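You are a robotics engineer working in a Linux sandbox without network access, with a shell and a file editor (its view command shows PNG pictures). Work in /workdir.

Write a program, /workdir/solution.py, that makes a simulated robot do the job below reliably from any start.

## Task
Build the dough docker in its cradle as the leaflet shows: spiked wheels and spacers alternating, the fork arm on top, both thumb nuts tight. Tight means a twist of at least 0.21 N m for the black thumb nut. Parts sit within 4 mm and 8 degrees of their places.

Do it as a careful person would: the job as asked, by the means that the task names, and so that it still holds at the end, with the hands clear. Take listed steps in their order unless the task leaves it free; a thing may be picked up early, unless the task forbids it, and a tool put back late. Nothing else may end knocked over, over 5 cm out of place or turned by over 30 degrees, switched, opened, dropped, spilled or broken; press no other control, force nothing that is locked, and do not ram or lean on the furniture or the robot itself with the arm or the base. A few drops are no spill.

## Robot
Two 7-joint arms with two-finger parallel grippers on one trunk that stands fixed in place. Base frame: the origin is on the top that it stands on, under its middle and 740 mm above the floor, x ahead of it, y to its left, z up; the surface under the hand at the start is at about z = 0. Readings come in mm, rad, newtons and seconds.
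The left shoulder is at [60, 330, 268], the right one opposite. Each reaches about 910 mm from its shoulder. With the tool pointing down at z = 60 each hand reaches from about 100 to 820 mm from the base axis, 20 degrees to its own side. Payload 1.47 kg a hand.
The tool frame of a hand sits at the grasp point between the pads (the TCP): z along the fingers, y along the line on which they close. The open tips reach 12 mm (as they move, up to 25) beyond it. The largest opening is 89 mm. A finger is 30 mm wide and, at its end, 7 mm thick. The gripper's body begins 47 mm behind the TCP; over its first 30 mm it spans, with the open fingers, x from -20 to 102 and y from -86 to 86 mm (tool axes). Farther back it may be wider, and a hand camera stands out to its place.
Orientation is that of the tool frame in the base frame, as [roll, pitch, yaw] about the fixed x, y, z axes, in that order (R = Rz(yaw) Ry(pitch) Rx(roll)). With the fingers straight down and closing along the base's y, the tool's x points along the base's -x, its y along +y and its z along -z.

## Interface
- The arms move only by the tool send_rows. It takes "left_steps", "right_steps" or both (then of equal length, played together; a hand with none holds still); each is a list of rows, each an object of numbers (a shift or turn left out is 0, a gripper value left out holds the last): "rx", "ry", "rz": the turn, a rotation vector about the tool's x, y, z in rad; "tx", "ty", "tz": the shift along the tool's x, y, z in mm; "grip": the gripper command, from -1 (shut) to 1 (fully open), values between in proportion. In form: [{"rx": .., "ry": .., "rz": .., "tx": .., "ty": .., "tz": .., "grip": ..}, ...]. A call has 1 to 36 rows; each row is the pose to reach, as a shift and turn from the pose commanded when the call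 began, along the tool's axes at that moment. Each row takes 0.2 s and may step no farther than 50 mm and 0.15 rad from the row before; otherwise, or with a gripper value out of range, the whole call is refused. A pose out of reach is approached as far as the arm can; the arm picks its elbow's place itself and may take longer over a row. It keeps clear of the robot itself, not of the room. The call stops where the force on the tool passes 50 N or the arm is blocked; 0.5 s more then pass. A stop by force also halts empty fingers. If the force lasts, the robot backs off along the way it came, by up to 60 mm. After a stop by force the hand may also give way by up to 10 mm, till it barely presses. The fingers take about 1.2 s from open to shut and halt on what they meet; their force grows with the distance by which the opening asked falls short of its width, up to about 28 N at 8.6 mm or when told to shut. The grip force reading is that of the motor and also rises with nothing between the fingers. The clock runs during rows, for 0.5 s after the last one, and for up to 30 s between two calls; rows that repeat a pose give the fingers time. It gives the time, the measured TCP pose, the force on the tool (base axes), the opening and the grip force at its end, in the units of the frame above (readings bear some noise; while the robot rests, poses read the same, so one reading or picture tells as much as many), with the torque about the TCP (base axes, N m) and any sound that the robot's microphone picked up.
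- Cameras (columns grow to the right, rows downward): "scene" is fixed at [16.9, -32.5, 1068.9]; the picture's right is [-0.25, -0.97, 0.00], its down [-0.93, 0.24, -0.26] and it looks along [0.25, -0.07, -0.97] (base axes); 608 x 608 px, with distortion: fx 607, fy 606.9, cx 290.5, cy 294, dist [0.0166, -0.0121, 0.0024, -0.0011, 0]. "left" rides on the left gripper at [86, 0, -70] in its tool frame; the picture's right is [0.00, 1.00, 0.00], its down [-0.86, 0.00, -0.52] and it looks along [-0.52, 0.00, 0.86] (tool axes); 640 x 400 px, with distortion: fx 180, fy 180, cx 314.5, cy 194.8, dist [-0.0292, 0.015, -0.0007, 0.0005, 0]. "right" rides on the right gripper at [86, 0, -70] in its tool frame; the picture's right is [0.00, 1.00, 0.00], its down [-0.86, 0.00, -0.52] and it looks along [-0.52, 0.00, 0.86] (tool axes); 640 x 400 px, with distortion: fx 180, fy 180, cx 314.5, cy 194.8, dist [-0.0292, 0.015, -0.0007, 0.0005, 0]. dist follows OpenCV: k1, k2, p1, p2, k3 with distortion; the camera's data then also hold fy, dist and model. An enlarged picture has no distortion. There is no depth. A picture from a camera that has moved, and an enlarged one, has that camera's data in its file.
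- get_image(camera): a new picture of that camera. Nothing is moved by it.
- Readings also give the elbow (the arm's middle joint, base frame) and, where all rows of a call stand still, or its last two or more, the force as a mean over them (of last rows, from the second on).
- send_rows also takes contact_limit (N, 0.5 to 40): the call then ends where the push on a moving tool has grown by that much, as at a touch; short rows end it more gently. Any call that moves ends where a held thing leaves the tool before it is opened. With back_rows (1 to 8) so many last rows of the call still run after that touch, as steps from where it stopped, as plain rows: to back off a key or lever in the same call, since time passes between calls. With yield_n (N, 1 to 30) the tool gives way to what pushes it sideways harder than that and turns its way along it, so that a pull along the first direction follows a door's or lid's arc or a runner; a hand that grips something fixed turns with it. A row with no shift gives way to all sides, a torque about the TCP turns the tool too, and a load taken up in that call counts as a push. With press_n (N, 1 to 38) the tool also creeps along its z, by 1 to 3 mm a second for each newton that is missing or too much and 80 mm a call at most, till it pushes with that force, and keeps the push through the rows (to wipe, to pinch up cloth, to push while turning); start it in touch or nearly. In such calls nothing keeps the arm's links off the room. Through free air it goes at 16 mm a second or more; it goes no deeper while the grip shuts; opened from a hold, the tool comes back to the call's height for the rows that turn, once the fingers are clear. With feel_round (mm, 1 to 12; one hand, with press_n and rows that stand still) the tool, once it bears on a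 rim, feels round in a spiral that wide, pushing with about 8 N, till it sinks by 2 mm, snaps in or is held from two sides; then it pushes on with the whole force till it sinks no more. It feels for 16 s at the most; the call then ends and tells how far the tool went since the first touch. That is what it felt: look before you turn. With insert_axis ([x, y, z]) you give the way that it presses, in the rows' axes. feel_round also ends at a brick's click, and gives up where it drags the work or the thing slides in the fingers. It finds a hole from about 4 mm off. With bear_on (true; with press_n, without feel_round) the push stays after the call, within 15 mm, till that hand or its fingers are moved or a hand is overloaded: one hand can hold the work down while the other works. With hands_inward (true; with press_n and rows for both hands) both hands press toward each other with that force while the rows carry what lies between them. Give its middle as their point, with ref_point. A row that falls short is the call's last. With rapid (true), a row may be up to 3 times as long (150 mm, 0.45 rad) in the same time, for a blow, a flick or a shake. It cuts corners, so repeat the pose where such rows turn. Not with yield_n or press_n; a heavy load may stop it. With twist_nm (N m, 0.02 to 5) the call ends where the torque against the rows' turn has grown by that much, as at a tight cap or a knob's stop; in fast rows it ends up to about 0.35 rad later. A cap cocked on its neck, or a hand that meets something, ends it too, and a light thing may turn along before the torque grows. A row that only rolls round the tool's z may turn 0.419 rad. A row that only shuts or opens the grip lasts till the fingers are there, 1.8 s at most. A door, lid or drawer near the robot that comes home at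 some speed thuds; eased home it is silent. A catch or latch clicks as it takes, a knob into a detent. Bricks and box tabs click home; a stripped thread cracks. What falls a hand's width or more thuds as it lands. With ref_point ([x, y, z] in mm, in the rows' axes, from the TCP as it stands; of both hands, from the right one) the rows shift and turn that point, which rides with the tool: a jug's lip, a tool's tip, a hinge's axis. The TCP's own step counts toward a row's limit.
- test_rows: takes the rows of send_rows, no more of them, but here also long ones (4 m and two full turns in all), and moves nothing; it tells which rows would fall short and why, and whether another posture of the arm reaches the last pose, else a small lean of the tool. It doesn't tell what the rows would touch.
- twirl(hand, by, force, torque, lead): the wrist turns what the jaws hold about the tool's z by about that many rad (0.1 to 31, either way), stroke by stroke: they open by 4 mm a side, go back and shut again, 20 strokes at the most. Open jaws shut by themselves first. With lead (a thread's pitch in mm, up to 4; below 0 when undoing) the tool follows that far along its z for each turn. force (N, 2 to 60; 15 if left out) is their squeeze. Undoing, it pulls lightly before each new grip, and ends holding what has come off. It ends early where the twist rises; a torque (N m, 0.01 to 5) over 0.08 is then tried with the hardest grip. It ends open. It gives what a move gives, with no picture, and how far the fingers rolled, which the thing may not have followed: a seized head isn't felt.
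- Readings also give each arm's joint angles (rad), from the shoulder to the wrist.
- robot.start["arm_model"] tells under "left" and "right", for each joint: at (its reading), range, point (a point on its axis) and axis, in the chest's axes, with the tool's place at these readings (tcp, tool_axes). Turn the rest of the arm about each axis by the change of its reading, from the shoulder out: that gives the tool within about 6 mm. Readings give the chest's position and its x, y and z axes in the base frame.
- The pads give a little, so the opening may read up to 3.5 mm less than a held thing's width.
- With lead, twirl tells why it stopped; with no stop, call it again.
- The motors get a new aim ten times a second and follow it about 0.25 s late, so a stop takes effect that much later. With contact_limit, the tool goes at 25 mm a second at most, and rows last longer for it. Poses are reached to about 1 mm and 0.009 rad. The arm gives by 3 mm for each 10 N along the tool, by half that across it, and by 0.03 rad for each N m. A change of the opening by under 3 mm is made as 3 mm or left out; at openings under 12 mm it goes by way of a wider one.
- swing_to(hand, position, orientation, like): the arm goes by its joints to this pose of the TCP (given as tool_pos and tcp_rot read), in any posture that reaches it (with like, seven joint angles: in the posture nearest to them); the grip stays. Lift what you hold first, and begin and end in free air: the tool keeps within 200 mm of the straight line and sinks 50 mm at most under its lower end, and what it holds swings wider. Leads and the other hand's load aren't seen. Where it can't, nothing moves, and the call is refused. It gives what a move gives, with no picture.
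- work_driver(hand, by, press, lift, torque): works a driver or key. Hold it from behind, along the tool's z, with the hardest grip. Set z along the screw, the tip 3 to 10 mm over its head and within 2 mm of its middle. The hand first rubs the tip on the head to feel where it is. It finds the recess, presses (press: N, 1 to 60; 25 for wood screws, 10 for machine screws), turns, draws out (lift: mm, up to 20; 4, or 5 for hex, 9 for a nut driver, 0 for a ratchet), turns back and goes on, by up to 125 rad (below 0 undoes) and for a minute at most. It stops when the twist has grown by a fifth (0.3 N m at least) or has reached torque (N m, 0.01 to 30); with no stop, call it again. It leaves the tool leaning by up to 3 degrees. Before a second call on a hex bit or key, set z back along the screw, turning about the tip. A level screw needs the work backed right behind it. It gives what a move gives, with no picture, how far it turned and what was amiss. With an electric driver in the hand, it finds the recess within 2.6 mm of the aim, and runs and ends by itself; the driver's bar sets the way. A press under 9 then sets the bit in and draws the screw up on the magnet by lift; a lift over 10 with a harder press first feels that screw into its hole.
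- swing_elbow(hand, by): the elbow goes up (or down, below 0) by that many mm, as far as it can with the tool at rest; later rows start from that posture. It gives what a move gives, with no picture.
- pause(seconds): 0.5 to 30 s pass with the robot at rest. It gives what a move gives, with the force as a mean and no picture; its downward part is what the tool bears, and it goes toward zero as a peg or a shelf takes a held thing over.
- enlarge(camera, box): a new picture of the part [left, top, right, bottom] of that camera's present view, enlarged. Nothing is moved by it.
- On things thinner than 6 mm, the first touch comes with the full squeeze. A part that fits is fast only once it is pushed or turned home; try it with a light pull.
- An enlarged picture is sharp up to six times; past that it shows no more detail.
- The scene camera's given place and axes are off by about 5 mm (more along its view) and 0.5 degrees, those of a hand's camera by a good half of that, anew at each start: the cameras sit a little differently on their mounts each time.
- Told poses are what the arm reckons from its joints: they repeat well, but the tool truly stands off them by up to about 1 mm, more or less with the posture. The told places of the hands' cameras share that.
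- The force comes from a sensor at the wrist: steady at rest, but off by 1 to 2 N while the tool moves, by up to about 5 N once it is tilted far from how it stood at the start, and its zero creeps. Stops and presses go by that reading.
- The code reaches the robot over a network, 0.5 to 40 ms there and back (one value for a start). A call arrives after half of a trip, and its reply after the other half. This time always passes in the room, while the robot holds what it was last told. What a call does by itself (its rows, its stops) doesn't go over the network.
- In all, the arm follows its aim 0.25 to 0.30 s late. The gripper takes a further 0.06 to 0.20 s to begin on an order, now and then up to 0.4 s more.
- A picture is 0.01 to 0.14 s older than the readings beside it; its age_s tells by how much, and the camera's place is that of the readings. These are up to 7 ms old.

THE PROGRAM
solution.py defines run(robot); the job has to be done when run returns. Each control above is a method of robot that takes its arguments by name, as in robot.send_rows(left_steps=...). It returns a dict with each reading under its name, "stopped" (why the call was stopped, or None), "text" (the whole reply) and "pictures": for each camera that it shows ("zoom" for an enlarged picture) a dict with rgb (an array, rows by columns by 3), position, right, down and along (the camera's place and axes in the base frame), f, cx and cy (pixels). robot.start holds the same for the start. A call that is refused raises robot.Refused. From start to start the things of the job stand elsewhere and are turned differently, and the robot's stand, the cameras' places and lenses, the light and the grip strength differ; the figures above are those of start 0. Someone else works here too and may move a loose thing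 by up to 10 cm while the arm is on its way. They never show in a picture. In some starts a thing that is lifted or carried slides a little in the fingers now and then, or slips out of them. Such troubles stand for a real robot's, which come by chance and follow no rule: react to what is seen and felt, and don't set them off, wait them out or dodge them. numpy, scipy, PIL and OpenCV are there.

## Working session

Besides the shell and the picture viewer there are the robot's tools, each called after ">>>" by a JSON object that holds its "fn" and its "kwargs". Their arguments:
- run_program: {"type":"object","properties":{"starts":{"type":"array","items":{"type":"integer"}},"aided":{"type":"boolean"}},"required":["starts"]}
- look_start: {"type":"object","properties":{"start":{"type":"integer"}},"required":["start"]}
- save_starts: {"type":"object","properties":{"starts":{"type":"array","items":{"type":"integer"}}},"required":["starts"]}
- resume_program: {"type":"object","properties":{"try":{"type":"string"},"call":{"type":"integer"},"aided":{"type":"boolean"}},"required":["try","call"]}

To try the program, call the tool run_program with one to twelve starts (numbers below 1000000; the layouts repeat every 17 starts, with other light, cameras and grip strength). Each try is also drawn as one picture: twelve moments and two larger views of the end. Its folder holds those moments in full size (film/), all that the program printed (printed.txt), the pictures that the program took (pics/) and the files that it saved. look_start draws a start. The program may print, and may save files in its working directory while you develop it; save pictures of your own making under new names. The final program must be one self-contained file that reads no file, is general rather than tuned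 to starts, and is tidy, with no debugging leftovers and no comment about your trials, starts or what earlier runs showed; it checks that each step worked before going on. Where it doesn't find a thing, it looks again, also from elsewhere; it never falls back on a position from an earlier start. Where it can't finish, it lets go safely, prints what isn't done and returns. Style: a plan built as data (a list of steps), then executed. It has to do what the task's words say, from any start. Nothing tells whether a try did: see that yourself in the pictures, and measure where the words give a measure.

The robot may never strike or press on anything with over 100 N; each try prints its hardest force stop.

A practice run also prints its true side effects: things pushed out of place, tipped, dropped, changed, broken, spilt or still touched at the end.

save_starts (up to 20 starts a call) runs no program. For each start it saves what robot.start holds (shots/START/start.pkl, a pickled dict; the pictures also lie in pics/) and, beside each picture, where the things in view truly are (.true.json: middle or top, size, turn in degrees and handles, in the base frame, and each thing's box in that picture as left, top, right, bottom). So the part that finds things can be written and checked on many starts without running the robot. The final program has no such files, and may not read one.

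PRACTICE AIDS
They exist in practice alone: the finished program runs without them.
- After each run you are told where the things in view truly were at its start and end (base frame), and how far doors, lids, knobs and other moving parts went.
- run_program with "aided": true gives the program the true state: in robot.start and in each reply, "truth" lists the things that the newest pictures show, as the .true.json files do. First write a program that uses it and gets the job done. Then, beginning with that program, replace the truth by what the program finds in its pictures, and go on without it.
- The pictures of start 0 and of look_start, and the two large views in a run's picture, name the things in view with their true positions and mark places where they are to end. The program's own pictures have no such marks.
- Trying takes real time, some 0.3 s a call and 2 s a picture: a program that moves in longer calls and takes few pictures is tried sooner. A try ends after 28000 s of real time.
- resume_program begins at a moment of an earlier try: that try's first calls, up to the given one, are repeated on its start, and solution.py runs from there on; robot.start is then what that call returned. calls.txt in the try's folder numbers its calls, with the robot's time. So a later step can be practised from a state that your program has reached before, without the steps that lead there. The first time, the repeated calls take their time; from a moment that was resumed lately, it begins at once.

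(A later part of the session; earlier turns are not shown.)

>>> {"fn": "run_program", "kwargs": {"starts": [8,9,4,3,12,13]}}

```text
start 8: the program ran to its end; ended at 403 s after 175 calls; force stops 0; side effects: none; picture: runs/047_start8/film.png
truly, at the start (base frame, mm): docker cradle middle [305.0, -185.0, 56.0], turned -90.0 degrees; docker frame middle [420.0, -465.0, 95.0], turned -90.0 degrees; spiked wheel middle [405.0, 20.0, 31.0], turned -90.0 degrees; spacer middle [411.0, -139.0, 19.0], turned 94.0 degrees; spiked wheel middle [405.0, 108.0, 31.0], turned -90.0 degrees; spacer middle [300.0, -432.0, 19.0], turned -90.0 degrees; spiked wheel middle [405.0, 196.0, 31.0], turned -90.0 degrees; spacer middle [300.0, -494.0, 19.0], turned -90.0 degrees; spiked wheel middle [315.0, 20.0, 31.0], turned -90.0 degrees; spacer middle [180.0, -544.0, 19.0], turned -135.0 degrees; spiked wheel middle [315.0, 108.0, 31.0], turned -90.0 degrees; spacer middle [157.0, -402.0, 19.0], turned -154.0 degrees; spiked wheel middle [315.0, 196.0, 31.0], turned -90.0 degrees; spacer middle [250.0, -587.0, 19.0], turned -178.0 degrees; spiked wheel middle [225.0, 20.0, 31.0], turned -90.0 degrees; fork arm middle [361.0, -460.0, 29.0], turned -90.0 degrees
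truly, at the end (base frame, mm): docker cradle middle [305.0, -185.0, 56.0], turned -90.0 degrees; docker frame middle [306.0, -204.0, 100.0], turned -90.0 degrees; spiked wheel middle [405.0, 20.0, 31.0], turned -90.0 degrees; spacer middle [411.0, -139.0, 19.0], turned 94.0 degrees; spiked wheel middle [405.0, 108.0, 31.0], turned -90.0 degrees; spacer middle [300.0, -432.0, 19.0], turned -90.0 degrees; spiked wheel middle [405.0, 196.0, 31.0], turned -90.0 degrees; spacer middle [300.0, -494.0, 19.0], turned -90.0 degrees; spiked wheel middle [315.0, 20.0, 31.0], turned -90.0 degrees; spacer middle [180.0, -544.0, 19.0], turned -135.0 degrees; spiked wheel middle [315.0, 108.0, 31.0], turned -90.0 degrees; spacer middle [157.0, -402.0, 19.0], turned -154.0 degrees; spiked wheel middle [315.0, 196.0, 31.0], turned -90.0 degrees; spacer middle [250.0, -587.0, 19.0], turned -178.0 degrees; spiked wheel middle [225.0, 20.0, 31.0], turned -90.0 degrees; fork arm middle [361.0, -460.0, 29.0], turned -90.0 degrees
Trouble with the frame in the cradle: the frame slipped out of the fingers (dev).
The dough docker is built.

start 9: the program ran to its end; ended at 721 s after 241 calls; force stops 0; side effects: none; picture: runs/047_start9/film.png
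truly, at the start (base frame, mm): docker cradle middle [286.0, -9.0, 56.0], turned 2.0 degrees; docker frame middle [420.0, -365.0, 95.0], turned -90.0 degrees; spiked wheel middle [405.0, 120.0, 31.0], turned -90.0 degrees; spacer middle [423.0, -138.0, 19.0], turned 60.0 degrees; spiked wheel middle [405.0, 208.0, 31.0], turned -90.0 degrees; spacer middle [275.0, -348.0, 19.0], turned 163.0 degrees; spiked wheel middle [405.0, 296.0, 31.0], turned -90.0 degrees; spacer middle [293.0, -402.0, 19.0], turned -4.0 degrees; spiked wheel middle [315.0, 120.0, 31.0], turned -90.0 degrees; spacer middle [156.0, -285.0, 19.0], turned 139.0 degrees; spiked wheel middle [315.0, 208.0, 31.0], turned -90.0 degrees; spacer middle [195.0, -336.0, 19.0], turned -113.0 degrees; spiked wheel middle [315.0, 296.0, 31.0], turned -90.0 degrees; spacer middle [257.0, -473.0, 19.0], turned 4.0 degrees; spiked wheel middle [225.0, 120.0, 31.0], turned -90.0 degrees; fork arm middle [361.0, -360.0, 29.0], turned -90.0 degrees
truly, at the end (base frame, mm): docker cradle middle [286.0, -9.0, 56.0], turned 2.0 degrees; docker frame middle [391.0, -98.0, 76.0], turned -141.0 degrees; spiked wheel middle [405.0, 120.0, 31.0], turned -90.0 degrees; spacer middle [423.0, -143.0, 19.0], turned 64.0 degrees; spiked wheel middle [405.0, 208.0, 31.0], turned -90.0 degrees; spacer middle [275.0, -348.0, 19.0], turned 163.0 degrees; spiked wheel middle [405.0, 296.0, 31.0], turned -90.0 degrees; spacer middle [293.0, -402.0, 19.0], turned -4.0 degrees; spiked wheel middle [315.0, 120.0, 31.0], turned -90.0 degrees; spacer middle [156.0, -285.0, 19.0], turned 139.0 degrees; spiked wheel middle [315.0, 208.0, 31.0], turned -90.0 degrees; spacer middle [195.0, -336.0, 19.0], turned -113.0 degrees;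 spiked wheel middle [315.0, 296.0, 31.0], turned -90.0 degrees; spacer middle [257.0, -473.0, 19.0], turned 4.0 degrees; spiked wheel middle [225.0, 120.0, 31.0], turned -90.0 degrees; fork arm middle [361.0, -360.0, 29.0], turned -90.0 degrees
Trouble with the frame in the cradle: the frame slipped out of the fingers (dev).
Trouble with the frame in the cradle: the right arm cannot follow a straight line there.
Trouble with the frame in the cradle: the right hand met something on its way.
Trouble with the frame in the cradle: the right hand met something on its way.
Not done: frame in the cradle.

start 4: the program ran to its end; ended at 1018 s after 503 calls; force stops 0; side effects: none; picture: runs/047_start4/film.png
truly, at the start (base frame, mm): docker cradle middle [340.0, -153.0, 56.0], turned -54.0 degrees; docker frame middle [420.0, -465.0, 95.0], turned -90.0 degrees; spiked wheel middle [405.0, 20.0, 31.0], turned -90.0 degrees; spacer middle [284.0, -371.0, 19.0], turned -112.0 degrees; spiked wheel middle [405.0, 108.0, 31.0], turned -90.0 degrees; spacer middle [303.0, -574.0, 19.0], turned 8.0 degrees; spiked wheel middle [405.0, 196.0, 31.0], turned -90.0 degrees; spacer middle [300.0, -494.0, 19.0], turned -90.0 degrees; spiked wheel middle [315.0, 20.0, 31.0], turned -90.0 degrees; spacer middle [196.0, -406.0, 19.0], turned -137.0 degrees; spiked wheel middle [315.0, 108.0, 31.0], turned -90.0 degrees; spacer middle [156.0, -528.0, 19.0], turned -121.0 degrees; spiked wheel middle [315.0, 196.0, 31.0], turned -90.0 degrees; spacer middle [229.0, -547.0, 19.0], turned 8.0 degrees; spiked wheel middle [225.0, 20.0, 31.0], turned -90.0 degrees; fork arm middle [361.0, -460.0, 29.0], turned -90.0 degrees
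truly, at the end (base frame, mm): docker cradle middle [339.0, -153.0, 56.0], turned -54.0 degrees; docker frame middle [336.0, -59.0, 76.0], turned 150.0 degrees; spiked wheel middle [405.0, 20.0, 31.0], turned -90.0 degrees; spacer middle [284.0, -371.0, 19.0], turned -112.0 degrees; spiked wheel middle [405.0, 108.0, 31.0], turned -90.0 degrees; spacer middle [303.0, -574.0, 19.0], turned 8.0 degrees; spiked wheel middle [405.0, 196.0, 31.0], turned -90.0 degrees; spacer middle [300.0, -494.0, 19.0], turned -90.0 degrees; spiked wheel middle [315.0, 20.0, 31.0], turned -90.0 degrees; spacer middle [196.0, -406.0, 19.0], turned -137.0 degrees; spiked wheel middle [315.0, 108.0, 31.0], turned -90.0 degrees; spacer middle [156.0, -528.0, 19.0], turned -121.0 degrees; spiked wheel middle [315.0, 196.0, 31.0], turned -90.0 degrees; spacer middle [229.0, -547.0, 19.0], turned 8.0 degrees; spiked wheel middle [225.0, 20.0, 31.0], turned -90.0 degrees; fork arm middle [361.0, -460.0, 29.0], turned -90.0 degrees
Trouble with the frame in the cradle: the frame slipped out of the fingers (dev).
Trouble with the frame in the cradle: the frame does not go onto its place.
Trouble with the frame in the cradle: the frame does not go onto its place.
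Trouble with the frame in the cradle: the frame does not go onto its place.
Not done: frame in the cradle.

start 3: the program ran to its end; ended at 666 s after 237 calls; force stops 0; side effects: none; picture: runs/047_start3/film.png
truly, at the start (base frame, mm): docker cradle middle [342.0, -207.0, 56.0], turned 45.0 degrees; docker frame middle [470.0, -515.0, 95.0], turned -90.0 degrees; spiked wheel middle [455.0, -30.0, 31.0], turned -90.0 degrees; spacer middle [504.0, -341.0, 19.0], turned -174.0 degrees; spiked wheel middle [455.0, 58.0, 31.0], turned -90.0 degrees; spacer middle [350.0, -482.0, 19.0], turned -90.0 degrees; spiked wheel middle [455.0, 146.0, 31.0], turned -90.0 degrees; spacer middle [352.0, -621.0, 19.0], turned 113.0 degrees; spiked wheel middle [365.0, -30.0, 31.0], turned -90.0 degrees; spacer middle [221.0, -454.0, 19.0], turned 148.0 degrees; spiked wheel middle [365.0, 58.0, 31.0], turned -90.0 degrees; spacer middle [221.0, -596.0, 19.0], turned 103.0 degrees; spiked wheel middle [365.0, 146.0, 31.0], turned -90.0 degrees; spacer middle [275.0, -435.0, 19.0], turned -165.0 degrees; spiked wheel middle [275.0, -30.0, 31.0], turned -90.0 degrees; fork arm middle [411.0, -510.0, 29.0], turned -90.0 degrees
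truly, at the end (base frame, mm): docker cradle middle [342.0, -206.0, 56.0], turned 45.0 degrees; docker frame middle [355.0, -192.0, 100.0], turned 45.0 degrees; spiked wheel middle [455.0, -30.0, 31.0], turned -90.0 degrees; spacer middle [504.0, -341.0, 19.0], turned -174.0 degrees; spiked wheel middle [455.0, 58.0, 31.0], turned -90.0 degrees; spacer middle [350.0, -482.0, 19.0], turned -90.0 degrees; spiked wheel middle [455.0, 146.0, 31.0], turned -90.0 degrees; spacer middle [352.0, -621.0, 19.0], turned 113.0 degrees; spiked wheel middle [365.0, -30.0, 31.0], turned -90.0 degrees; spacer middle [221.0, -454.0, 19.0], turned 148.0 degrees; spiked wheel middle [365.0, 58.0, 31.0], turned -90.0 degrees; spacer middle [221.0, -596.0, 19.0], turned 103.0 degrees; spiked wheel middle [365.0, 146.0, 31.0], turned -90.0 degrees; spacer middle [275.0, -435.0, 19.0], turned -165.0 degrees; spiked wheel middle [275.0, -30.0, 31.0], turned -90.0 degrees; fork arm middle [411.0, -510.0, 29.0], turned -90.0 degrees
Trouble with the frame in the cradle: the frame slipped out of the fingers (dev).
The dough docker is built.

start 12: the program ran to its end; ended at 640 s after 227 calls; force stops 0; side effects: none; picture: runs/047_start12/film.png
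truly, at the start (base frame, mm): docker cradle middle [324.0, -185.0, 56.0], turned 177.0 degrees; docker frame middle [420.0, -465.0, 95.0], turned -90.0 degrees; spiked wheel middle [405.0, 20.0, 31.0], turned -90.0 degrees; spacer middle [388.0, -314.0, 19.0], turned -99.0 degrees; spiked wheel middle [405.0, 108.0, 31.0], turned -90.0 degrees; spacer middle [289.0, -426.0, 19.0], turned 47.0 degrees; spiked wheel middle [405.0, 196.0, 31.0], turned -90.0 degrees; spacer middle [309.0, -541.0, 19.0], turned 11.0 degrees; spiked wheel middle [315.0, 20.0, 31.0], turned -90.0 degrees; spacer middle [193.0, -481.0, 19.0], turned -128.0 degrees; spiked wheel middle [315.0, 108.0, 31.0], turned -90.0 degrees; spacer middle [173.0, -379.0, 19.0], turned 54.0 degrees; spiked wheel middle [315.0, 196.0, 31.0], turned -90.0 degrees; spacer middle [214.0, -427.0, 19.0], turned -108.0 degrees; spiked wheel middle [225.0, 20.0, 31.0], turned -90.0 degrees; fork arm middle [361.0, -460.0, 29.0], turned -90.0 degrees
truly, at the end (base frame, mm): docker cradle middle [324.0, -185.0, 56.0], turned 177.0 degrees; docker frame middle [304.0, -184.0, 100.0], turned 177.0 degrees; spiked wheel middle [405.0, 20.0, 31.0], turned -90.0 degrees; spacer middle [388.0, -314.0, 19.0], turned -99.0 degrees; spiked wheel middle [405.0, 108.0, 31.0], turned -90.0 degrees; spacer middle [289.0, -426.0, 19.0], turned 47.0 degrees; spiked wheel middle [405.0, 196.0, 31.0], turned -90.0 degrees; spacer middle [309.0, -541.0, 19.0], turned 11.0 degrees; spiked wheel middle [315.0, 20.0, 31.0], turned -90.0 degrees; spacer middle [193.0, -481.0, 19.0], turned -128.0 degrees; spiked wheel middle [315.0, 108.0, 31.0], turned -90.0 degrees; spacer middle [173.0, -379.0, 19.0], turned 54.0 degrees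; spiked wheel middle [315.0, 196.0, 31.0], turned -90.0 degrees; spacer middle [214.0, -427.0, 19.0], turned -108.0 degrees; spiked wheel middle [225.0, 20.0, 31.0], turned -90.0 degrees; fork arm middle [361.0, -460.0, 29.0], turned -90.0 degrees
Trouble with the frame in the cradle: the frame slipped out of the fingers (dev).
The dough docker is built.

start 13: the program ran to its end; ended at 679 s after 261 calls; force stops 0; side effects: none; picture: runs/047_start13/film.png
truly, at the start (base frame, mm): docker cradle middle [296.0, -193.0, 56.0], turned 140.0 degrees; docker frame middle [420.0, -465.0, 95.0], turned -90.0 degrees; spiked wheel middle [405.0, 20.0, 31.0], turned -90.0 degrees; spacer middle [300.0, -370.0, 19.0], turned -90.0 degrees; spiked wheel middle [405.0, 108.0, 31.0], turned -90.0 degrees; spacer middle [289.0, -568.0, 19.0], turned 118.0 degrees; spiked wheel middle [405.0, 196.0, 31.0], turned -90.0 degrees; spacer middle [308.0, -428.0, 19.0], turned -148.0 degrees; spiked wheel middle [315.0, 20.0, 31.0], turned -90.0 degrees; spacer middle [171.0, -552.0, 19.0], turned -111.0 degrees; spiked wheel middle [315.0, 108.0, 31.0], turned -90.0 degrees; spacer middle [150.0, -478.0, 19.0], turned -130.0 degrees; spiked wheel middle [315.0, 196.0, 31.0], turned -90.0 degrees; spacer middle [193.0, -420.0, 19.0], turned -55.0 degrees; spiked wheel middle [225.0, 20.0, 31.0], turned -90.0 degrees; fork arm middle [361.0, -460.0, 29.0], turned -90.0 degrees
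truly, at the end (base frame, mm): docker cradle middle [297.0, -193.0, 56.0], turned 140.0 degrees; docker frame middle [282.0, -180.0, 100.0], turned 140.0 degrees; spiked wheel middle [405.0, 20.0, 31.0], turned -90.0 degrees; spacer middle [307.0, -392.0, 19.0], turned -86.0 degrees; spiked wheel middle [405.0, 108.0, 31.0], turned -90.0 degrees; spacer middle [289.0, -568.0, 19.0], turned 118.0 degrees; spiked wheel middle [405.0, 196.0, 31.0], turned -90.0 degrees; spacer middle [308.0, -426.0, 19.0], turned -149.0 degrees; spiked wheel middle [315.0, 20.0, 31.0], turned -90.0 degrees; spacer middle [171.0, -552.0, 19.0], turned -111.0 degrees; spiked wheel middle [315.0, 108.0, 31.0], turned -90.0 degrees; spacer middle [150.0, -478.0, 19.0], turned -130.0 degrees; spiked wheel middle [315.0, 196.0, 31.0], turned -90.0 degrees; spacer middle [185.0, -422.0, 19.0], turned -53.0 degrees; spiked wheel middle [225.0, 20.0, 31.0], turned -90.0 degrees; fork arm middle [361.0, -460.0, 29.0], turned -107.0 degrees
Trouble with the frame in the cradle: the frame slipped out of the fingers (dev).
The dough docker is built.
```

```bash
cd /workdir; for s in 3 12 13; do echo "=== $s"; awk '/slipped out/{f=1} f' runs/047_start$s/trace.txt | grep -E "^(>>|EXAMINE|PICK|LAY|held|CHECK|DROP)|leant|left the" | cut -c1-140 | head -22; done; echo ==== 4;  awk '/slipped out/{f=1} f' runs/047_start4/trace.txt | grep -E "^(>>|EXAMINE|PICK|LAY|held|CHECK|DROP|foot)|leant|left the" | cut -c1-140 | head -28; echo ==== 9; awk '/slipped out/{f=1} f' runs/047_start9/trace.txt | grep -E "^(>>|EXAMINE|PICK|LAY|held|CHECK|DROP|foot)|leant|left the" | cut -c1-140 | head -28
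```

```text
=== 3
>> Trouble with the frame in the cradle: the frame slipped out of the fingers (dev).
EXAMINE frame 0.11 [ 289.91 -245.35   25.54] yaw 4.1 tilt 0.4
EXAMINE frame 0.71 [ 368.85 -253.32   33.36] yaw -169.8 tilt 82.6
EXAMINE frame 0.76 [ 369.   -253.16   34.02] yaw -169.8 tilt 82.5
PICK right frame [ 369.   -253.16   34.02] heading -170 tilt 10 [22.   73.97 15.65] 27.0
LAY [ 451.82 -347.99   27.5 ] tilt 90 yaw -150 [ 0.08 -0.46  0.    2.4   0.03  1.21 -0.45]
held 0.79 [21.01 73.93 15.69] by [-0.88 -0.28  0.27] [ 0.05 -0.01 -0.01]
EXAMINE frame 0.69 [ 452.59 -347.3    26.65] yaw -149.9 tilt 89.5
PICK right frame [ 452.59 -347.3    26.65] heading 120 tilt 21 [91.34 25.   54.48] 14.0
LAY [ 399.92 -627.46    9.05] tilt 30 yaw 120 [-1.3  -0.24  0.    2.43  1.27  1.44  0.42]
held 0.62 [84.48 24.88 71.1 ] by [-6.66 -0.29 16.3 ] [  3.73 -10.25   2.15]
EXAMINE frame 0.86 [ 404.09 -626.      9.65] yaw 117.0 tilt 29.9
PICK right frame [ 404.09 -626.      9.65] heading 117 tilt 47 [-15.41   0.    88.69] 27.0
held 0.69 [-16.     0.15  86.07] by [-0.22  0.16 -2.58] [ 0.15 -0.44 -0.25]
held 0.75 [-16.35  -0.57  88.55] by [-0.35 -0.72  2.49] [0.07 0.29 0.29]
CHECK frame in the cradle 0.75 [-0.32  0.25  0.13] [ 0.13 -0.06  0.13]
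>> The dough docker is built.
=== 12
>> Trouble with the frame in the cradle: the frame slipped out of the fingers (dev).
EXAMINE frame 0.63 [ 203.31 -243.31   32.67] yaw -171.6 tilt 92.9
EXAMINE frame 0.64 [ 203.45 -243.02   32.02] yaw -171.5 tilt 92.9
PICK right frame [ 203.45 -243.02   32.02] heading -81 tilt 10 [-97.29 -25.    32.78] 14.0
LAY [388.84 -55.87   9.05] tilt 30 yaw -150 [ 1.78 -0.75 -1.56  2.32  0.73  1.25 -2.6 ]
held 0.44 [-90.88 -24.47  54.63] by [ 6.35  0.76 21.52] [ 1.   15.14 -0.41]
EXAMINE frame 0.17 [376.76 -55.29  16.32] yaw -151.0 tilt 0.3
EXAMINE frame 0.75 [388.   -41.63   8.98] yaw -172.0 tilt 29.7
PICK right frame [388.   -41.63   8.98] heading -172 tilt 47 [-15.41   0.    88.69] 27.0
held 0.72 [-16.6    0.03  87.9 ] by [-0.49  0.04 -1.06] [0.49 0.17 0.43]
held 0.73 [-16.09  -0.29  86.56] by [ 0.51 -0.32 -1.34] [ 0.33 -1.21 -0.09]
CHECK frame in the cradle 0.81 [-0.04  0.11  0.05] [-0.24  0.01 -0.07]
>> The dough docker is built.
=== 13
>> Trouble with the frame in the cradle: the frame slipped out of the fingers (dev).
EXAMINE frame 0.63 [ 360.6  -413.36   33.84] yaw -66.9 tilt 95.0
PICK right frame [ 360.6  -413.36   33.84] heading -67 tilt 23 [21.1  73.97 28.38] 27.0
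LAY [ 609.21 -301.14   13.5 ] tilt 90 yaw -120 [-0.07 -0.12  0.    2.16  0.45  0.99 -1.34]
held 0.66 [21.05 73.02 35.26] by [ 0.7  -1.23  7.23] [ -6.04 -39.69  -5.36]
EXAMINE frame 0.67 [ 608.79 -301.64   12.95] yaw -119.7 tilt 89.6
PICK right frame [ 608.79 -301.64   12.95] heading 150 tilt 44 [70.3  25.   93.24] 14.0
LAY [409.31 -57.48   9.05] tilt 30 yaw -150 [ 0.2  -0.37  0.    2.49  1.04  1.15  0.5 ]
held 0.5 [ 57.13  26.03 107.37] by [-12.96   1.71  13.9 ] [  0.46 -13.2    1.2 ]
EXAMINE frame 0.24 [401.22 -54.05  11.86] yaw -151.4 tilt 0.9
EXAMINE frame 0.7 [404.7  -49.36   8.41] yaw -157.4 tilt 29.6
PICK right frame [404.7  -49.36   8.41] heading -157 tilt 39 [-4.53  0.   90.09] 27.0
held 0.63 [-3.23  0.62 89.33] by [ 1.42  0.44 -0.51] [-0.11 -1.37 -0.3 ]
held 0.67 [-2.57  0.32 87.14] by [ 0.66 -0.3  -2.19] [0.51 2.23 0.3 ]
held 0.68 [-2.26  0.05 86.63] by [ 0.3  -0.27 -0.51] [ 0.06 -0.04  0.13]
held 0.66 [ 1.2   1.95 88.83] by [3.47 1.9  2.2 ] [-1.34  3.22 -0.21]
CHECK frame in the cradle 0.73 [-0.73 -0.43  0.13] [-0.01 -0.13 -0.01]
>> The dough docker is built.
==== 4
>> Trouble with the frame in the cradle: the frame slipped out of the fingers (dev).
EXAMINE frame 0.68 [ 467.02 -391.62   12.61] yaw -114.8 tilt 90.1
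PICK right frame [ 467.02 -391.62   12.61] heading -115 tilt 2 [ 22.   -73.97  15.65] 27.0
LAY [ 423.44 -257.54   27.5 ] tilt 90 yaw 150 [ 1.15 -0.88 -0.79  2.43 -0.6   1.47  1.19]
held 0.86 [ 22.23 -73.87  19.89] by [0.38 0.31 4.24] [-1.15 -2.46 -0.03]
EXAMINE frame 0.69 [ 423.17 -257.15   26.8 ] yaw 150.2 tilt 89.7
PICK right frame [ 423.17 -257.15   26.8 ] heading 60 tilt 21 [-91.34  25.    57.48] 14.0
LAY [181.65 101.94   9.05] tilt 30 yaw 30 [ 0.72 -0.07  0.    2.35  1.33  1.36 -1.7 ]
held 0.48 [-77.36  27.44  83.65] by [13.56  2.54 25.99] [-0.4  22.87 -0.46]
EXAMINE frame 0.25 [178.06 102.68   6.69] yaw 29.6 tilt 30.2
EXAMINE frame 0.71 [173.79 111.71   9.2 ] yaw 38.1 tilt 29.5
PICK right frame [173.79 111.71   9.2 ] heading 38 tilt 47 [-15.41   0.    88.69] 27.0
held 0.72 [-15.61   0.45  90.8 ] by [-0.51  0.78  1.79] [-0.06  0.54  0.17]
held 0.74 [-14.53   1.    83.18] by [ 1.09  0.55 -7.62] [-0.17 -1.76 -0.18]
foot [-42.61   0.05  10.03  47.3    0.22  13.99] 0
foot [-45.01   0.17   9.49  44.88   0.33  14.09] 0
foot [-45.07   0.13   7.71  44.83   0.23  12.04] 0
foot [-45.97  -0.08  11.34  44.03  -0.03  11.61] 0
foot [-45.83   0.18   6.61  44.17   0.24   6.34] 0
held 0.72 [-15.59   0.83  82.44] by [-1.06 -0.17 -0.73] [ 0.09 -1.56  0.05]
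foot [-42.17   0.32  10.51  47.74   0.55  14.51] 0.8
foot [-44.71   0.87   9.7   45.18   0.92  14.14] 0.8
foot [-44.76   0.5    4.35  45.16   0.64   8.25] 0.8
foot [-44.67   0.75   7.46  45.33   0.93   7.77] 0.8
foot [-44.73   0.9    7.37  45.27   1.02   7.67] 0.8
held 0.73 [-15.9    0.76  83.15] by [-0.31 -0.07  0.7 ] [-0.1   1.36  0.07]
foot [-42.74  -0.45  10.02  47.17  -0.56  13.9 ] -0.8
foot [-45.2   -0.57   9.61  44.7   -0.71  13.94] -0.8
==== 9
>> Trouble with the frame in the cradle: the frame slipped out of the fingers (dev).
EXAMINE frame 0.27 [ 461.59 -422.27   90.88] yaw 66.7 tilt 134.5
EXAMINE frame 0.65 [ 463.6  -351.     12.82] yaw -107.2 tilt 89.8
PICK right frame [ 463.6  -351.     12.82] heading -107 tilt 2 [ 22.   -73.97  15.65] 27.0
LAY [419.67 -66.24  27.5 ] tilt 90 yaw 150 [ 0.61 -0.33  0.    2.3  -0.02  1.2   1.14]
held 0.77 [ 20.57 -73.5   16.69] by [-0.94  1.06  0.89] [-0.47  0.06 -0.01]
EXAMINE frame 0.29 [412.42 -62.34  25.89] yaw 150.7 tilt 89.6
EXAMINE frame 0.6 [412.92 -62.    27.14] yaw 150.7 tilt 89.8
PICK right frame [412.92 -62.    27.14] heading -119 tilt 44 [ 70.3  -25.    93.24] 14.0
LAY [426.6  -75.54   9.05] tilt 30 yaw -150 [ 1.11 -0.18  0.    2.3  -0.94  1.35 -0.38]
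held 0.42 [ 40.25 -24.92 118.17] by [-30.07   0.26  24.93] [ -0.33 -17.78  -0.86]
EXAMINE frame 0.41 [ 350.32 -139.27  123.62] yaw -138.3 tilt 134.9
EXAMINE frame 0.77 [424.28 -69.73   8.49] yaw -140.8 tilt 29.7
PICK right frame [424.28 -69.73   8.49] heading -141 tilt 47 [-15.41   0.    88.69] 27.0
>> Trouble with the frame in the cradle: the right arm cannot follow a straight line there.
PICK right frame [424.89 -69.76   8.71] heading -51 tilt 34 [-28.96 -25.   115.59] 14.0
>> Trouble with the frame in the cradle: the right hand met something on its way.
PICK right frame [424.21 -68.98   8.75] heading 129 tilt 34 [-28.96  25.   115.59] 14.0
>> Trouble with the frame in the cradle: the right hand met something on its way.
>> Not done: frame in the cradle.
```

```bash
cd /workdir && awk '/^EXAMINE frame 0.77/{f=1} f' runs/047_start9/trace.txt | cut -c1-170 | head -16; grep -h "^foot" runs/041_start146/trace.txt runs/044_start163/trace.txt | awk 'NR%5==1 || NR%5==0' ; sed -n 120,275p src/f_arm.py
```

```text
EXAMINE frame 0.77 [424.28 -69.73   8.49] yaw -140.8 tilt 29.7
PICK right frame [424.28 -69.73   8.49] heading -141 tilt 47 [-15.41   0.    88.69] 27.0
#227 690s swing r  [382.6, -104.1, 259.6] F [0.2, 0.8, 0.2] M [-0.11, 0.07, -0.08] w 26.4 0.1
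#228 691s send_ r  [382.6, -104.1, 259.6] F [0.1, 0.8, 0.1] M [-0.09, 0.05, -0.08] w 47.2 0.0
#229 enlarge right 
follow frame 0.84 [424.89 -69.76   8.71] by [ 0.61 -0.03  0.22] [-0.06  0.03  0.04]
>> Trouble with the frame in the cradle: the right arm cannot follow a straight line there.
PICK right frame [424.89 -69.76   8.71] heading -51 tilt 34 [-28.96 -25.   115.59] 14.0
#230 695s swing r  [400.3, -98.6, 263.6] F [0.1, 0.5, -0.1] M [-0.06, 0.02, -0.03] w 47.2 0.0
#231 696s send_ r  [400.3, -98.6, 263.5] F [-0.1, 0.5, -0.2] M [-0.05, 0.01, -0.03] w 26.4 0.0
#232 enlarge right 
follow frame 0.86 [424.21 -68.98   8.75] by [-0.68  0.78  0.04] [-0.17 -0.05 -0.01]
#233 701s send_ r {'contact_limit': 7.0} [401.1, -97.4, 178.2] F [1.5, 1.8, 0.8] M [-0.05, 0.04, -0.01] w 25.9 0.0 stopped in row 10 (right hand): the force on the tool c
>> Trouble with the frame in the cradle: the right hand met something on its way.
#234 702s send_ r {'contact_limit': 7.0} [399.8, -98.8, 202.9] F [0.2, 0.4, 0.0] M [-0.04, 0.04, -0.01] w 26.4 0.1
#235 703s send_ r  [399.7, -98.4, 262.9] F [0.2, 0.5, -0.3] M [-0.05, 0.05, 0.01] w 26.4 0.1
foot [-42.17  -0.25   8.74  47.75   0.04  12.67] 0
foot [-45.45   0.13   6.14  44.55   0.24   6.39] 0
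foot [-41.99   0.62   3.48  47.91   0.43   7.61] 0.8
foot [-45.59   0.43  -0.18  44.41   0.47  -0.19] 0.8
foot [-42.07   0.63   6.26  47.85   0.61  10.26] 0
foot [-46.87   0.49   6.02  43.13   0.4    5.08] 0
foot [-42.26   0.61   5.16  47.66   0.57   8.97] 0.8
foot [-45.82   0.41   1.47  44.17   0.48   1.14] 0.8
    def core(self, joints):
        """Points along the middle of the elbow, of the forearm, which bows out beside the wrist, and of the wrist."""
        tool, points, axes = self.forward(joints)
        elbow, wrist = points[3], points[5]
        back = axes[4] * np.sign(axes[4] @ (elbow - wrist))
        bow = wrist - 40 * axes[5] * np.sign(axes[0, 2])
        return np.vstack([elbow + 25 * axes[3], elbow - 25 * axes[3], np.linspace(wrist, wrist + 300 * back, 8),
                          np.linspace(bow, bow + 120 * back, 4), apply(tool, grid([0], [0], (-200, -265)))])


class Arm:
    """One arm with its gripper and its camera."""

    def __init__(self, robot, readings, name):
        self.robot, self.readings, self.name = robot, readings, name
        self.kinematics = Kinematics(robot.start["arm_model"][name], np.array(robot.start["chest position"]))
        self.lens = robot.start["pictures"][name]
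        self.mount = inverse(self.tool) @ camera_frame(self.lens)
        self.mend = np.eye(4)       # the camera's true pose in its told frame
        self.aim = self.tool        # the pose last commanded
        self.load = None            # the thing held, posed in the tool frame
        self.way_out = UP           # the direction in which the hand came down
        self.parking = self.folded(0.7)
        white = View(self.lens).colour(apply(self.tool, grid([24], np.arange(-24, 25, 3), [-54])))
        self.balance = white.min() / white      # takes out the colour cast, going by the gripper's white body

    def folded(self, bearing):
        """A drawn-in posture, turned outward by an angle."""
        outward = np.sign(self.kinematics.shoulder[1] * self.kinematics.axes[0, 2])
        return np.array([bearing * outward, -0.85, 0.0, 2.25, 0.0, 1.74, 0.0])

    def read(self, what):
        return np.array(self.readings[f"{self.name}_{what}"], float)

    @property
    def tool(self):
        return pose(self.read("tool_pos"), Rotation.from_euler("xyz", self.read("tcp_rot")).as_rotvec())

    @property
    def joints(self):
        return self.read("joint angles")

    @property
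    def roll(self):
        """How far the last joint is turned from its middle, about the tool's z."""
        tool, _, axes = self.kinematics.forward(self.joints)
        return self.joints[6] * np.sign(axes[6] @ tool[:3, 2])

    @property
    def opening(self):
        return float(np.clip(self.read("grip_width"), 0, FULL_OPENING))

    @property
    def cloud(self):
        """Points on the hand and on what it holds, in the tool frame."""
        return np.vstack([hand_cloud(round(self.opening)), *([self.load.hull] if self.load else [])])

    @property
    def parked(self):
        return np.abs(self.joints - self.parking).max() < 0.3

    def housing(self, joints):
        """The room that the robot keeps free round the shoulder's motor, which stands out to the inner side."""
        _, points, axes = self.kinematics.forward(joints)
        side = axes[1] * np.sign(axes[0, 2])
        upper_arm = axes[2] * np.sign(axes[2] @ (points[3] - points[1]))
        return [rod(points[1] - KEEP_OUT * side, points[1] + 146 * side, KEEP_OUT),
                rod(points[1] + 75 * side, points[1] + 75 * side + 150 * upper_arm, KEEP_OUT)]

    def solids(self, joints):
        """The room that the robot keeps free round the arm in a posture."""
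        spine, tool = self.kinematics.spine(joints), self.kinematics.forward(joints)[0]
        return [*(rod(start, end, KEEP_OUT) for start, end in zip(spine, spine[1:])), *self.housing(joints),
                box((-85, 128), (-108, 108), (-200, 45)).at(tool)]

    def call(self, control, aim=None, **arguments):
        """Works a control that moves the arm, takes in the readings, and tells why it stopped, if it did."""
        try:
            reply = getattr(self.robot, control)(**arguments)
        except self.robot.Refused as refusal:
            raise NoWay(f"the {self.name} arm refused: {refusal}") from refusal
        self.readings.update(reply)
        self.aim = self.tool
        load = self.load
        if load and (self.opening < EMPTY or "left the tool" in (reply["stopped"] or "")):
            with contextlib.suppress(Trouble):
                self.open_to(load.width + 12)       # the fingers may have shut on something else
            raise Trouble(f"the {load.shape.name} slipped out of the fingers")
        if load and self.opening < load.width - 8:
            self.load = Thing(load.shape, load.frame, self.opening)
            raise Trouble(f"the {load.shape.name} slipped in the fingers")
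        if aim is not None and not reply["stopped"]:
            if (np.linalg.norm(twist_between(aim, self.aim), axis=1) > (5, 0.04)).any():
                raise Trouble(f"the {self.name} hand fell short of its aim")
            self.aim = aim
        return reply["stopped"]

    def send(self, rows, aim, **options):
        return self.call("send_rows", aim, **{f"{self.name}_steps": rows}, **options)

    def can_reach(self, target):
        return self.kinematics.trace(self.joints, self.aim, target, 0.04) is not None

    def line(self, target, pace=25.0, **options):
        """Moves straight to a pose, by about `pace` mm a row; tells why it stopped early, if it did."""
        if not self.can_reach(target):
            raise NoWay(f"the {self.name} arm cannot follow a straight line there")
        count = min(len(between(self.aim, target, pace)), 36)
        twist = twist_between(self.aim, target).ravel()
        rows = [dict(zip(("tx", "ty", "tz", "rx", "ry", "rz"), (twist * (row + 1) / count).tolist()))
                for row in range(count)]
        if level_distance(np.abs(target[:3, 3]), np.abs(self.kinematics.shoulder)) < 270:
            verdict = self.robot.test_rows(**{f"{self.name}_steps": rows})["text"]
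            if "short" in verdict:
                raise NoWay(verdict)
        start, way = self.aim, target[:3, 3] - self.aim[:3, 3]
        stopped = self.send(rows, target, **options)
        if stopped:
            share = (self.tool[:3, 3] - start[:3, 3]) @ way / max(way @ way, 1e-6)
            self.aim = start @ pose(*twist.reshape(2, 3) * share)
        return stopped

    def glide(self, target):
        """Moves straight through what should be free air, ready to stop at a touch."""
        if self.line(target, 10.0, contact_limit=7.0):
            raise Trouble(f"the {self.name} hand met something on its way")

    def swing(self, joints, target=None):
        target = self.kinematics.forward(joints)[0] if target is None else target
        orientation = Rotation.from_matrix(target[:3, :3]).as_euler("xyz")
        stopped = self.call("swing_to", target, hand=self.name, position=target[:3, 3].tolist(),
                            orientation=orientation.tolist(), like=joints.tolist())
        if stopped:
            raise Trouble(f"the {self.name} arm was stopped: {stopped}")

    def open_to(self, opening):
        self.load = None
        if abs(opening - self.opening) > 2:
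            self.send([{"grip": float(np.clip(2 * opening / FULL_OPENING - 1, -1, 1))}], self.aim)

    def wide_view(self, tool):
        """What the camera would take in with the tool at that pose."""
        view = View(self.lens, screens=[solid.at(tool) for solid in hand_solids(self.opening)])
        view.frame = tool @ self.mount @ self.mend
        return view

    def look(self, points):
        """An enlarged picture that holds the given points."""
        wide = self.wide_view(self.tool)
        pixels = wide.project(points)
        low = np.clip(np.floor(pixels.min(0)), 0, wide.size - 16)
        high = np.clip(np.ceil(pixels.max(0)), low + 16, wide.size)
        picture = self.robot.enlarge(camera=self.name, box=[int(edge) for edge in (*low, *high)])["pictures"]["zoom"]
        return View({**picture, "rgb": picture["rgb"] * self.balance}, self.mend, wide.screens)
```

```bash
cd /workdir && wc -l src/*.py && cat build.py ed.py
```

```text
   115 src/a_base.py
   100 src/b_shapes.py
   181 src/c_parts.py
   143 src/d_view.py
   248 src/e_fit.py
   275 src/f_arm.py
   231 src/g_pilot.py
   193 src/h_scout.py
   534 src/i_fitter.py
    29 src/j_plan.py
  2049 total
import sys,glob,re
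src=''.join(open(f).read() for f in sorted(glob.glob('src/*.py')))
open('core.py','w').write(src+'\ndef say(*a):\n    if VERBOSE: print(*a)\nVERBOSE=True\n')
args=sys.argv[1:]
if args==['final']:
    src=''.join(l for l in src.splitlines(True) if not re.match(r'\s*say\(',l))
else:
    src+=''.join('\n'+open(a).read() for a in args)+open('spy.py').read()
open('solution.py','w').write(src.rstrip()+'\n')
def sub(f,a,b,c=1):
    f=f if '/' in f else __import__('glob').glob(f'src/{f}_*.py')[0]
    s=open(f).read(); assert a in s,(f,a); open(f,'w').write(s.replace(a,b,c))
def block(f,a,b,new):
    import glob
    f=glob.glob(f'src/{f}_*.py')[0]; s=open(f).read(); i=s.index(a); j=s.index(b,i) if b else len(s); open(f,'w').write(s[:i]+new+s[j:])
```

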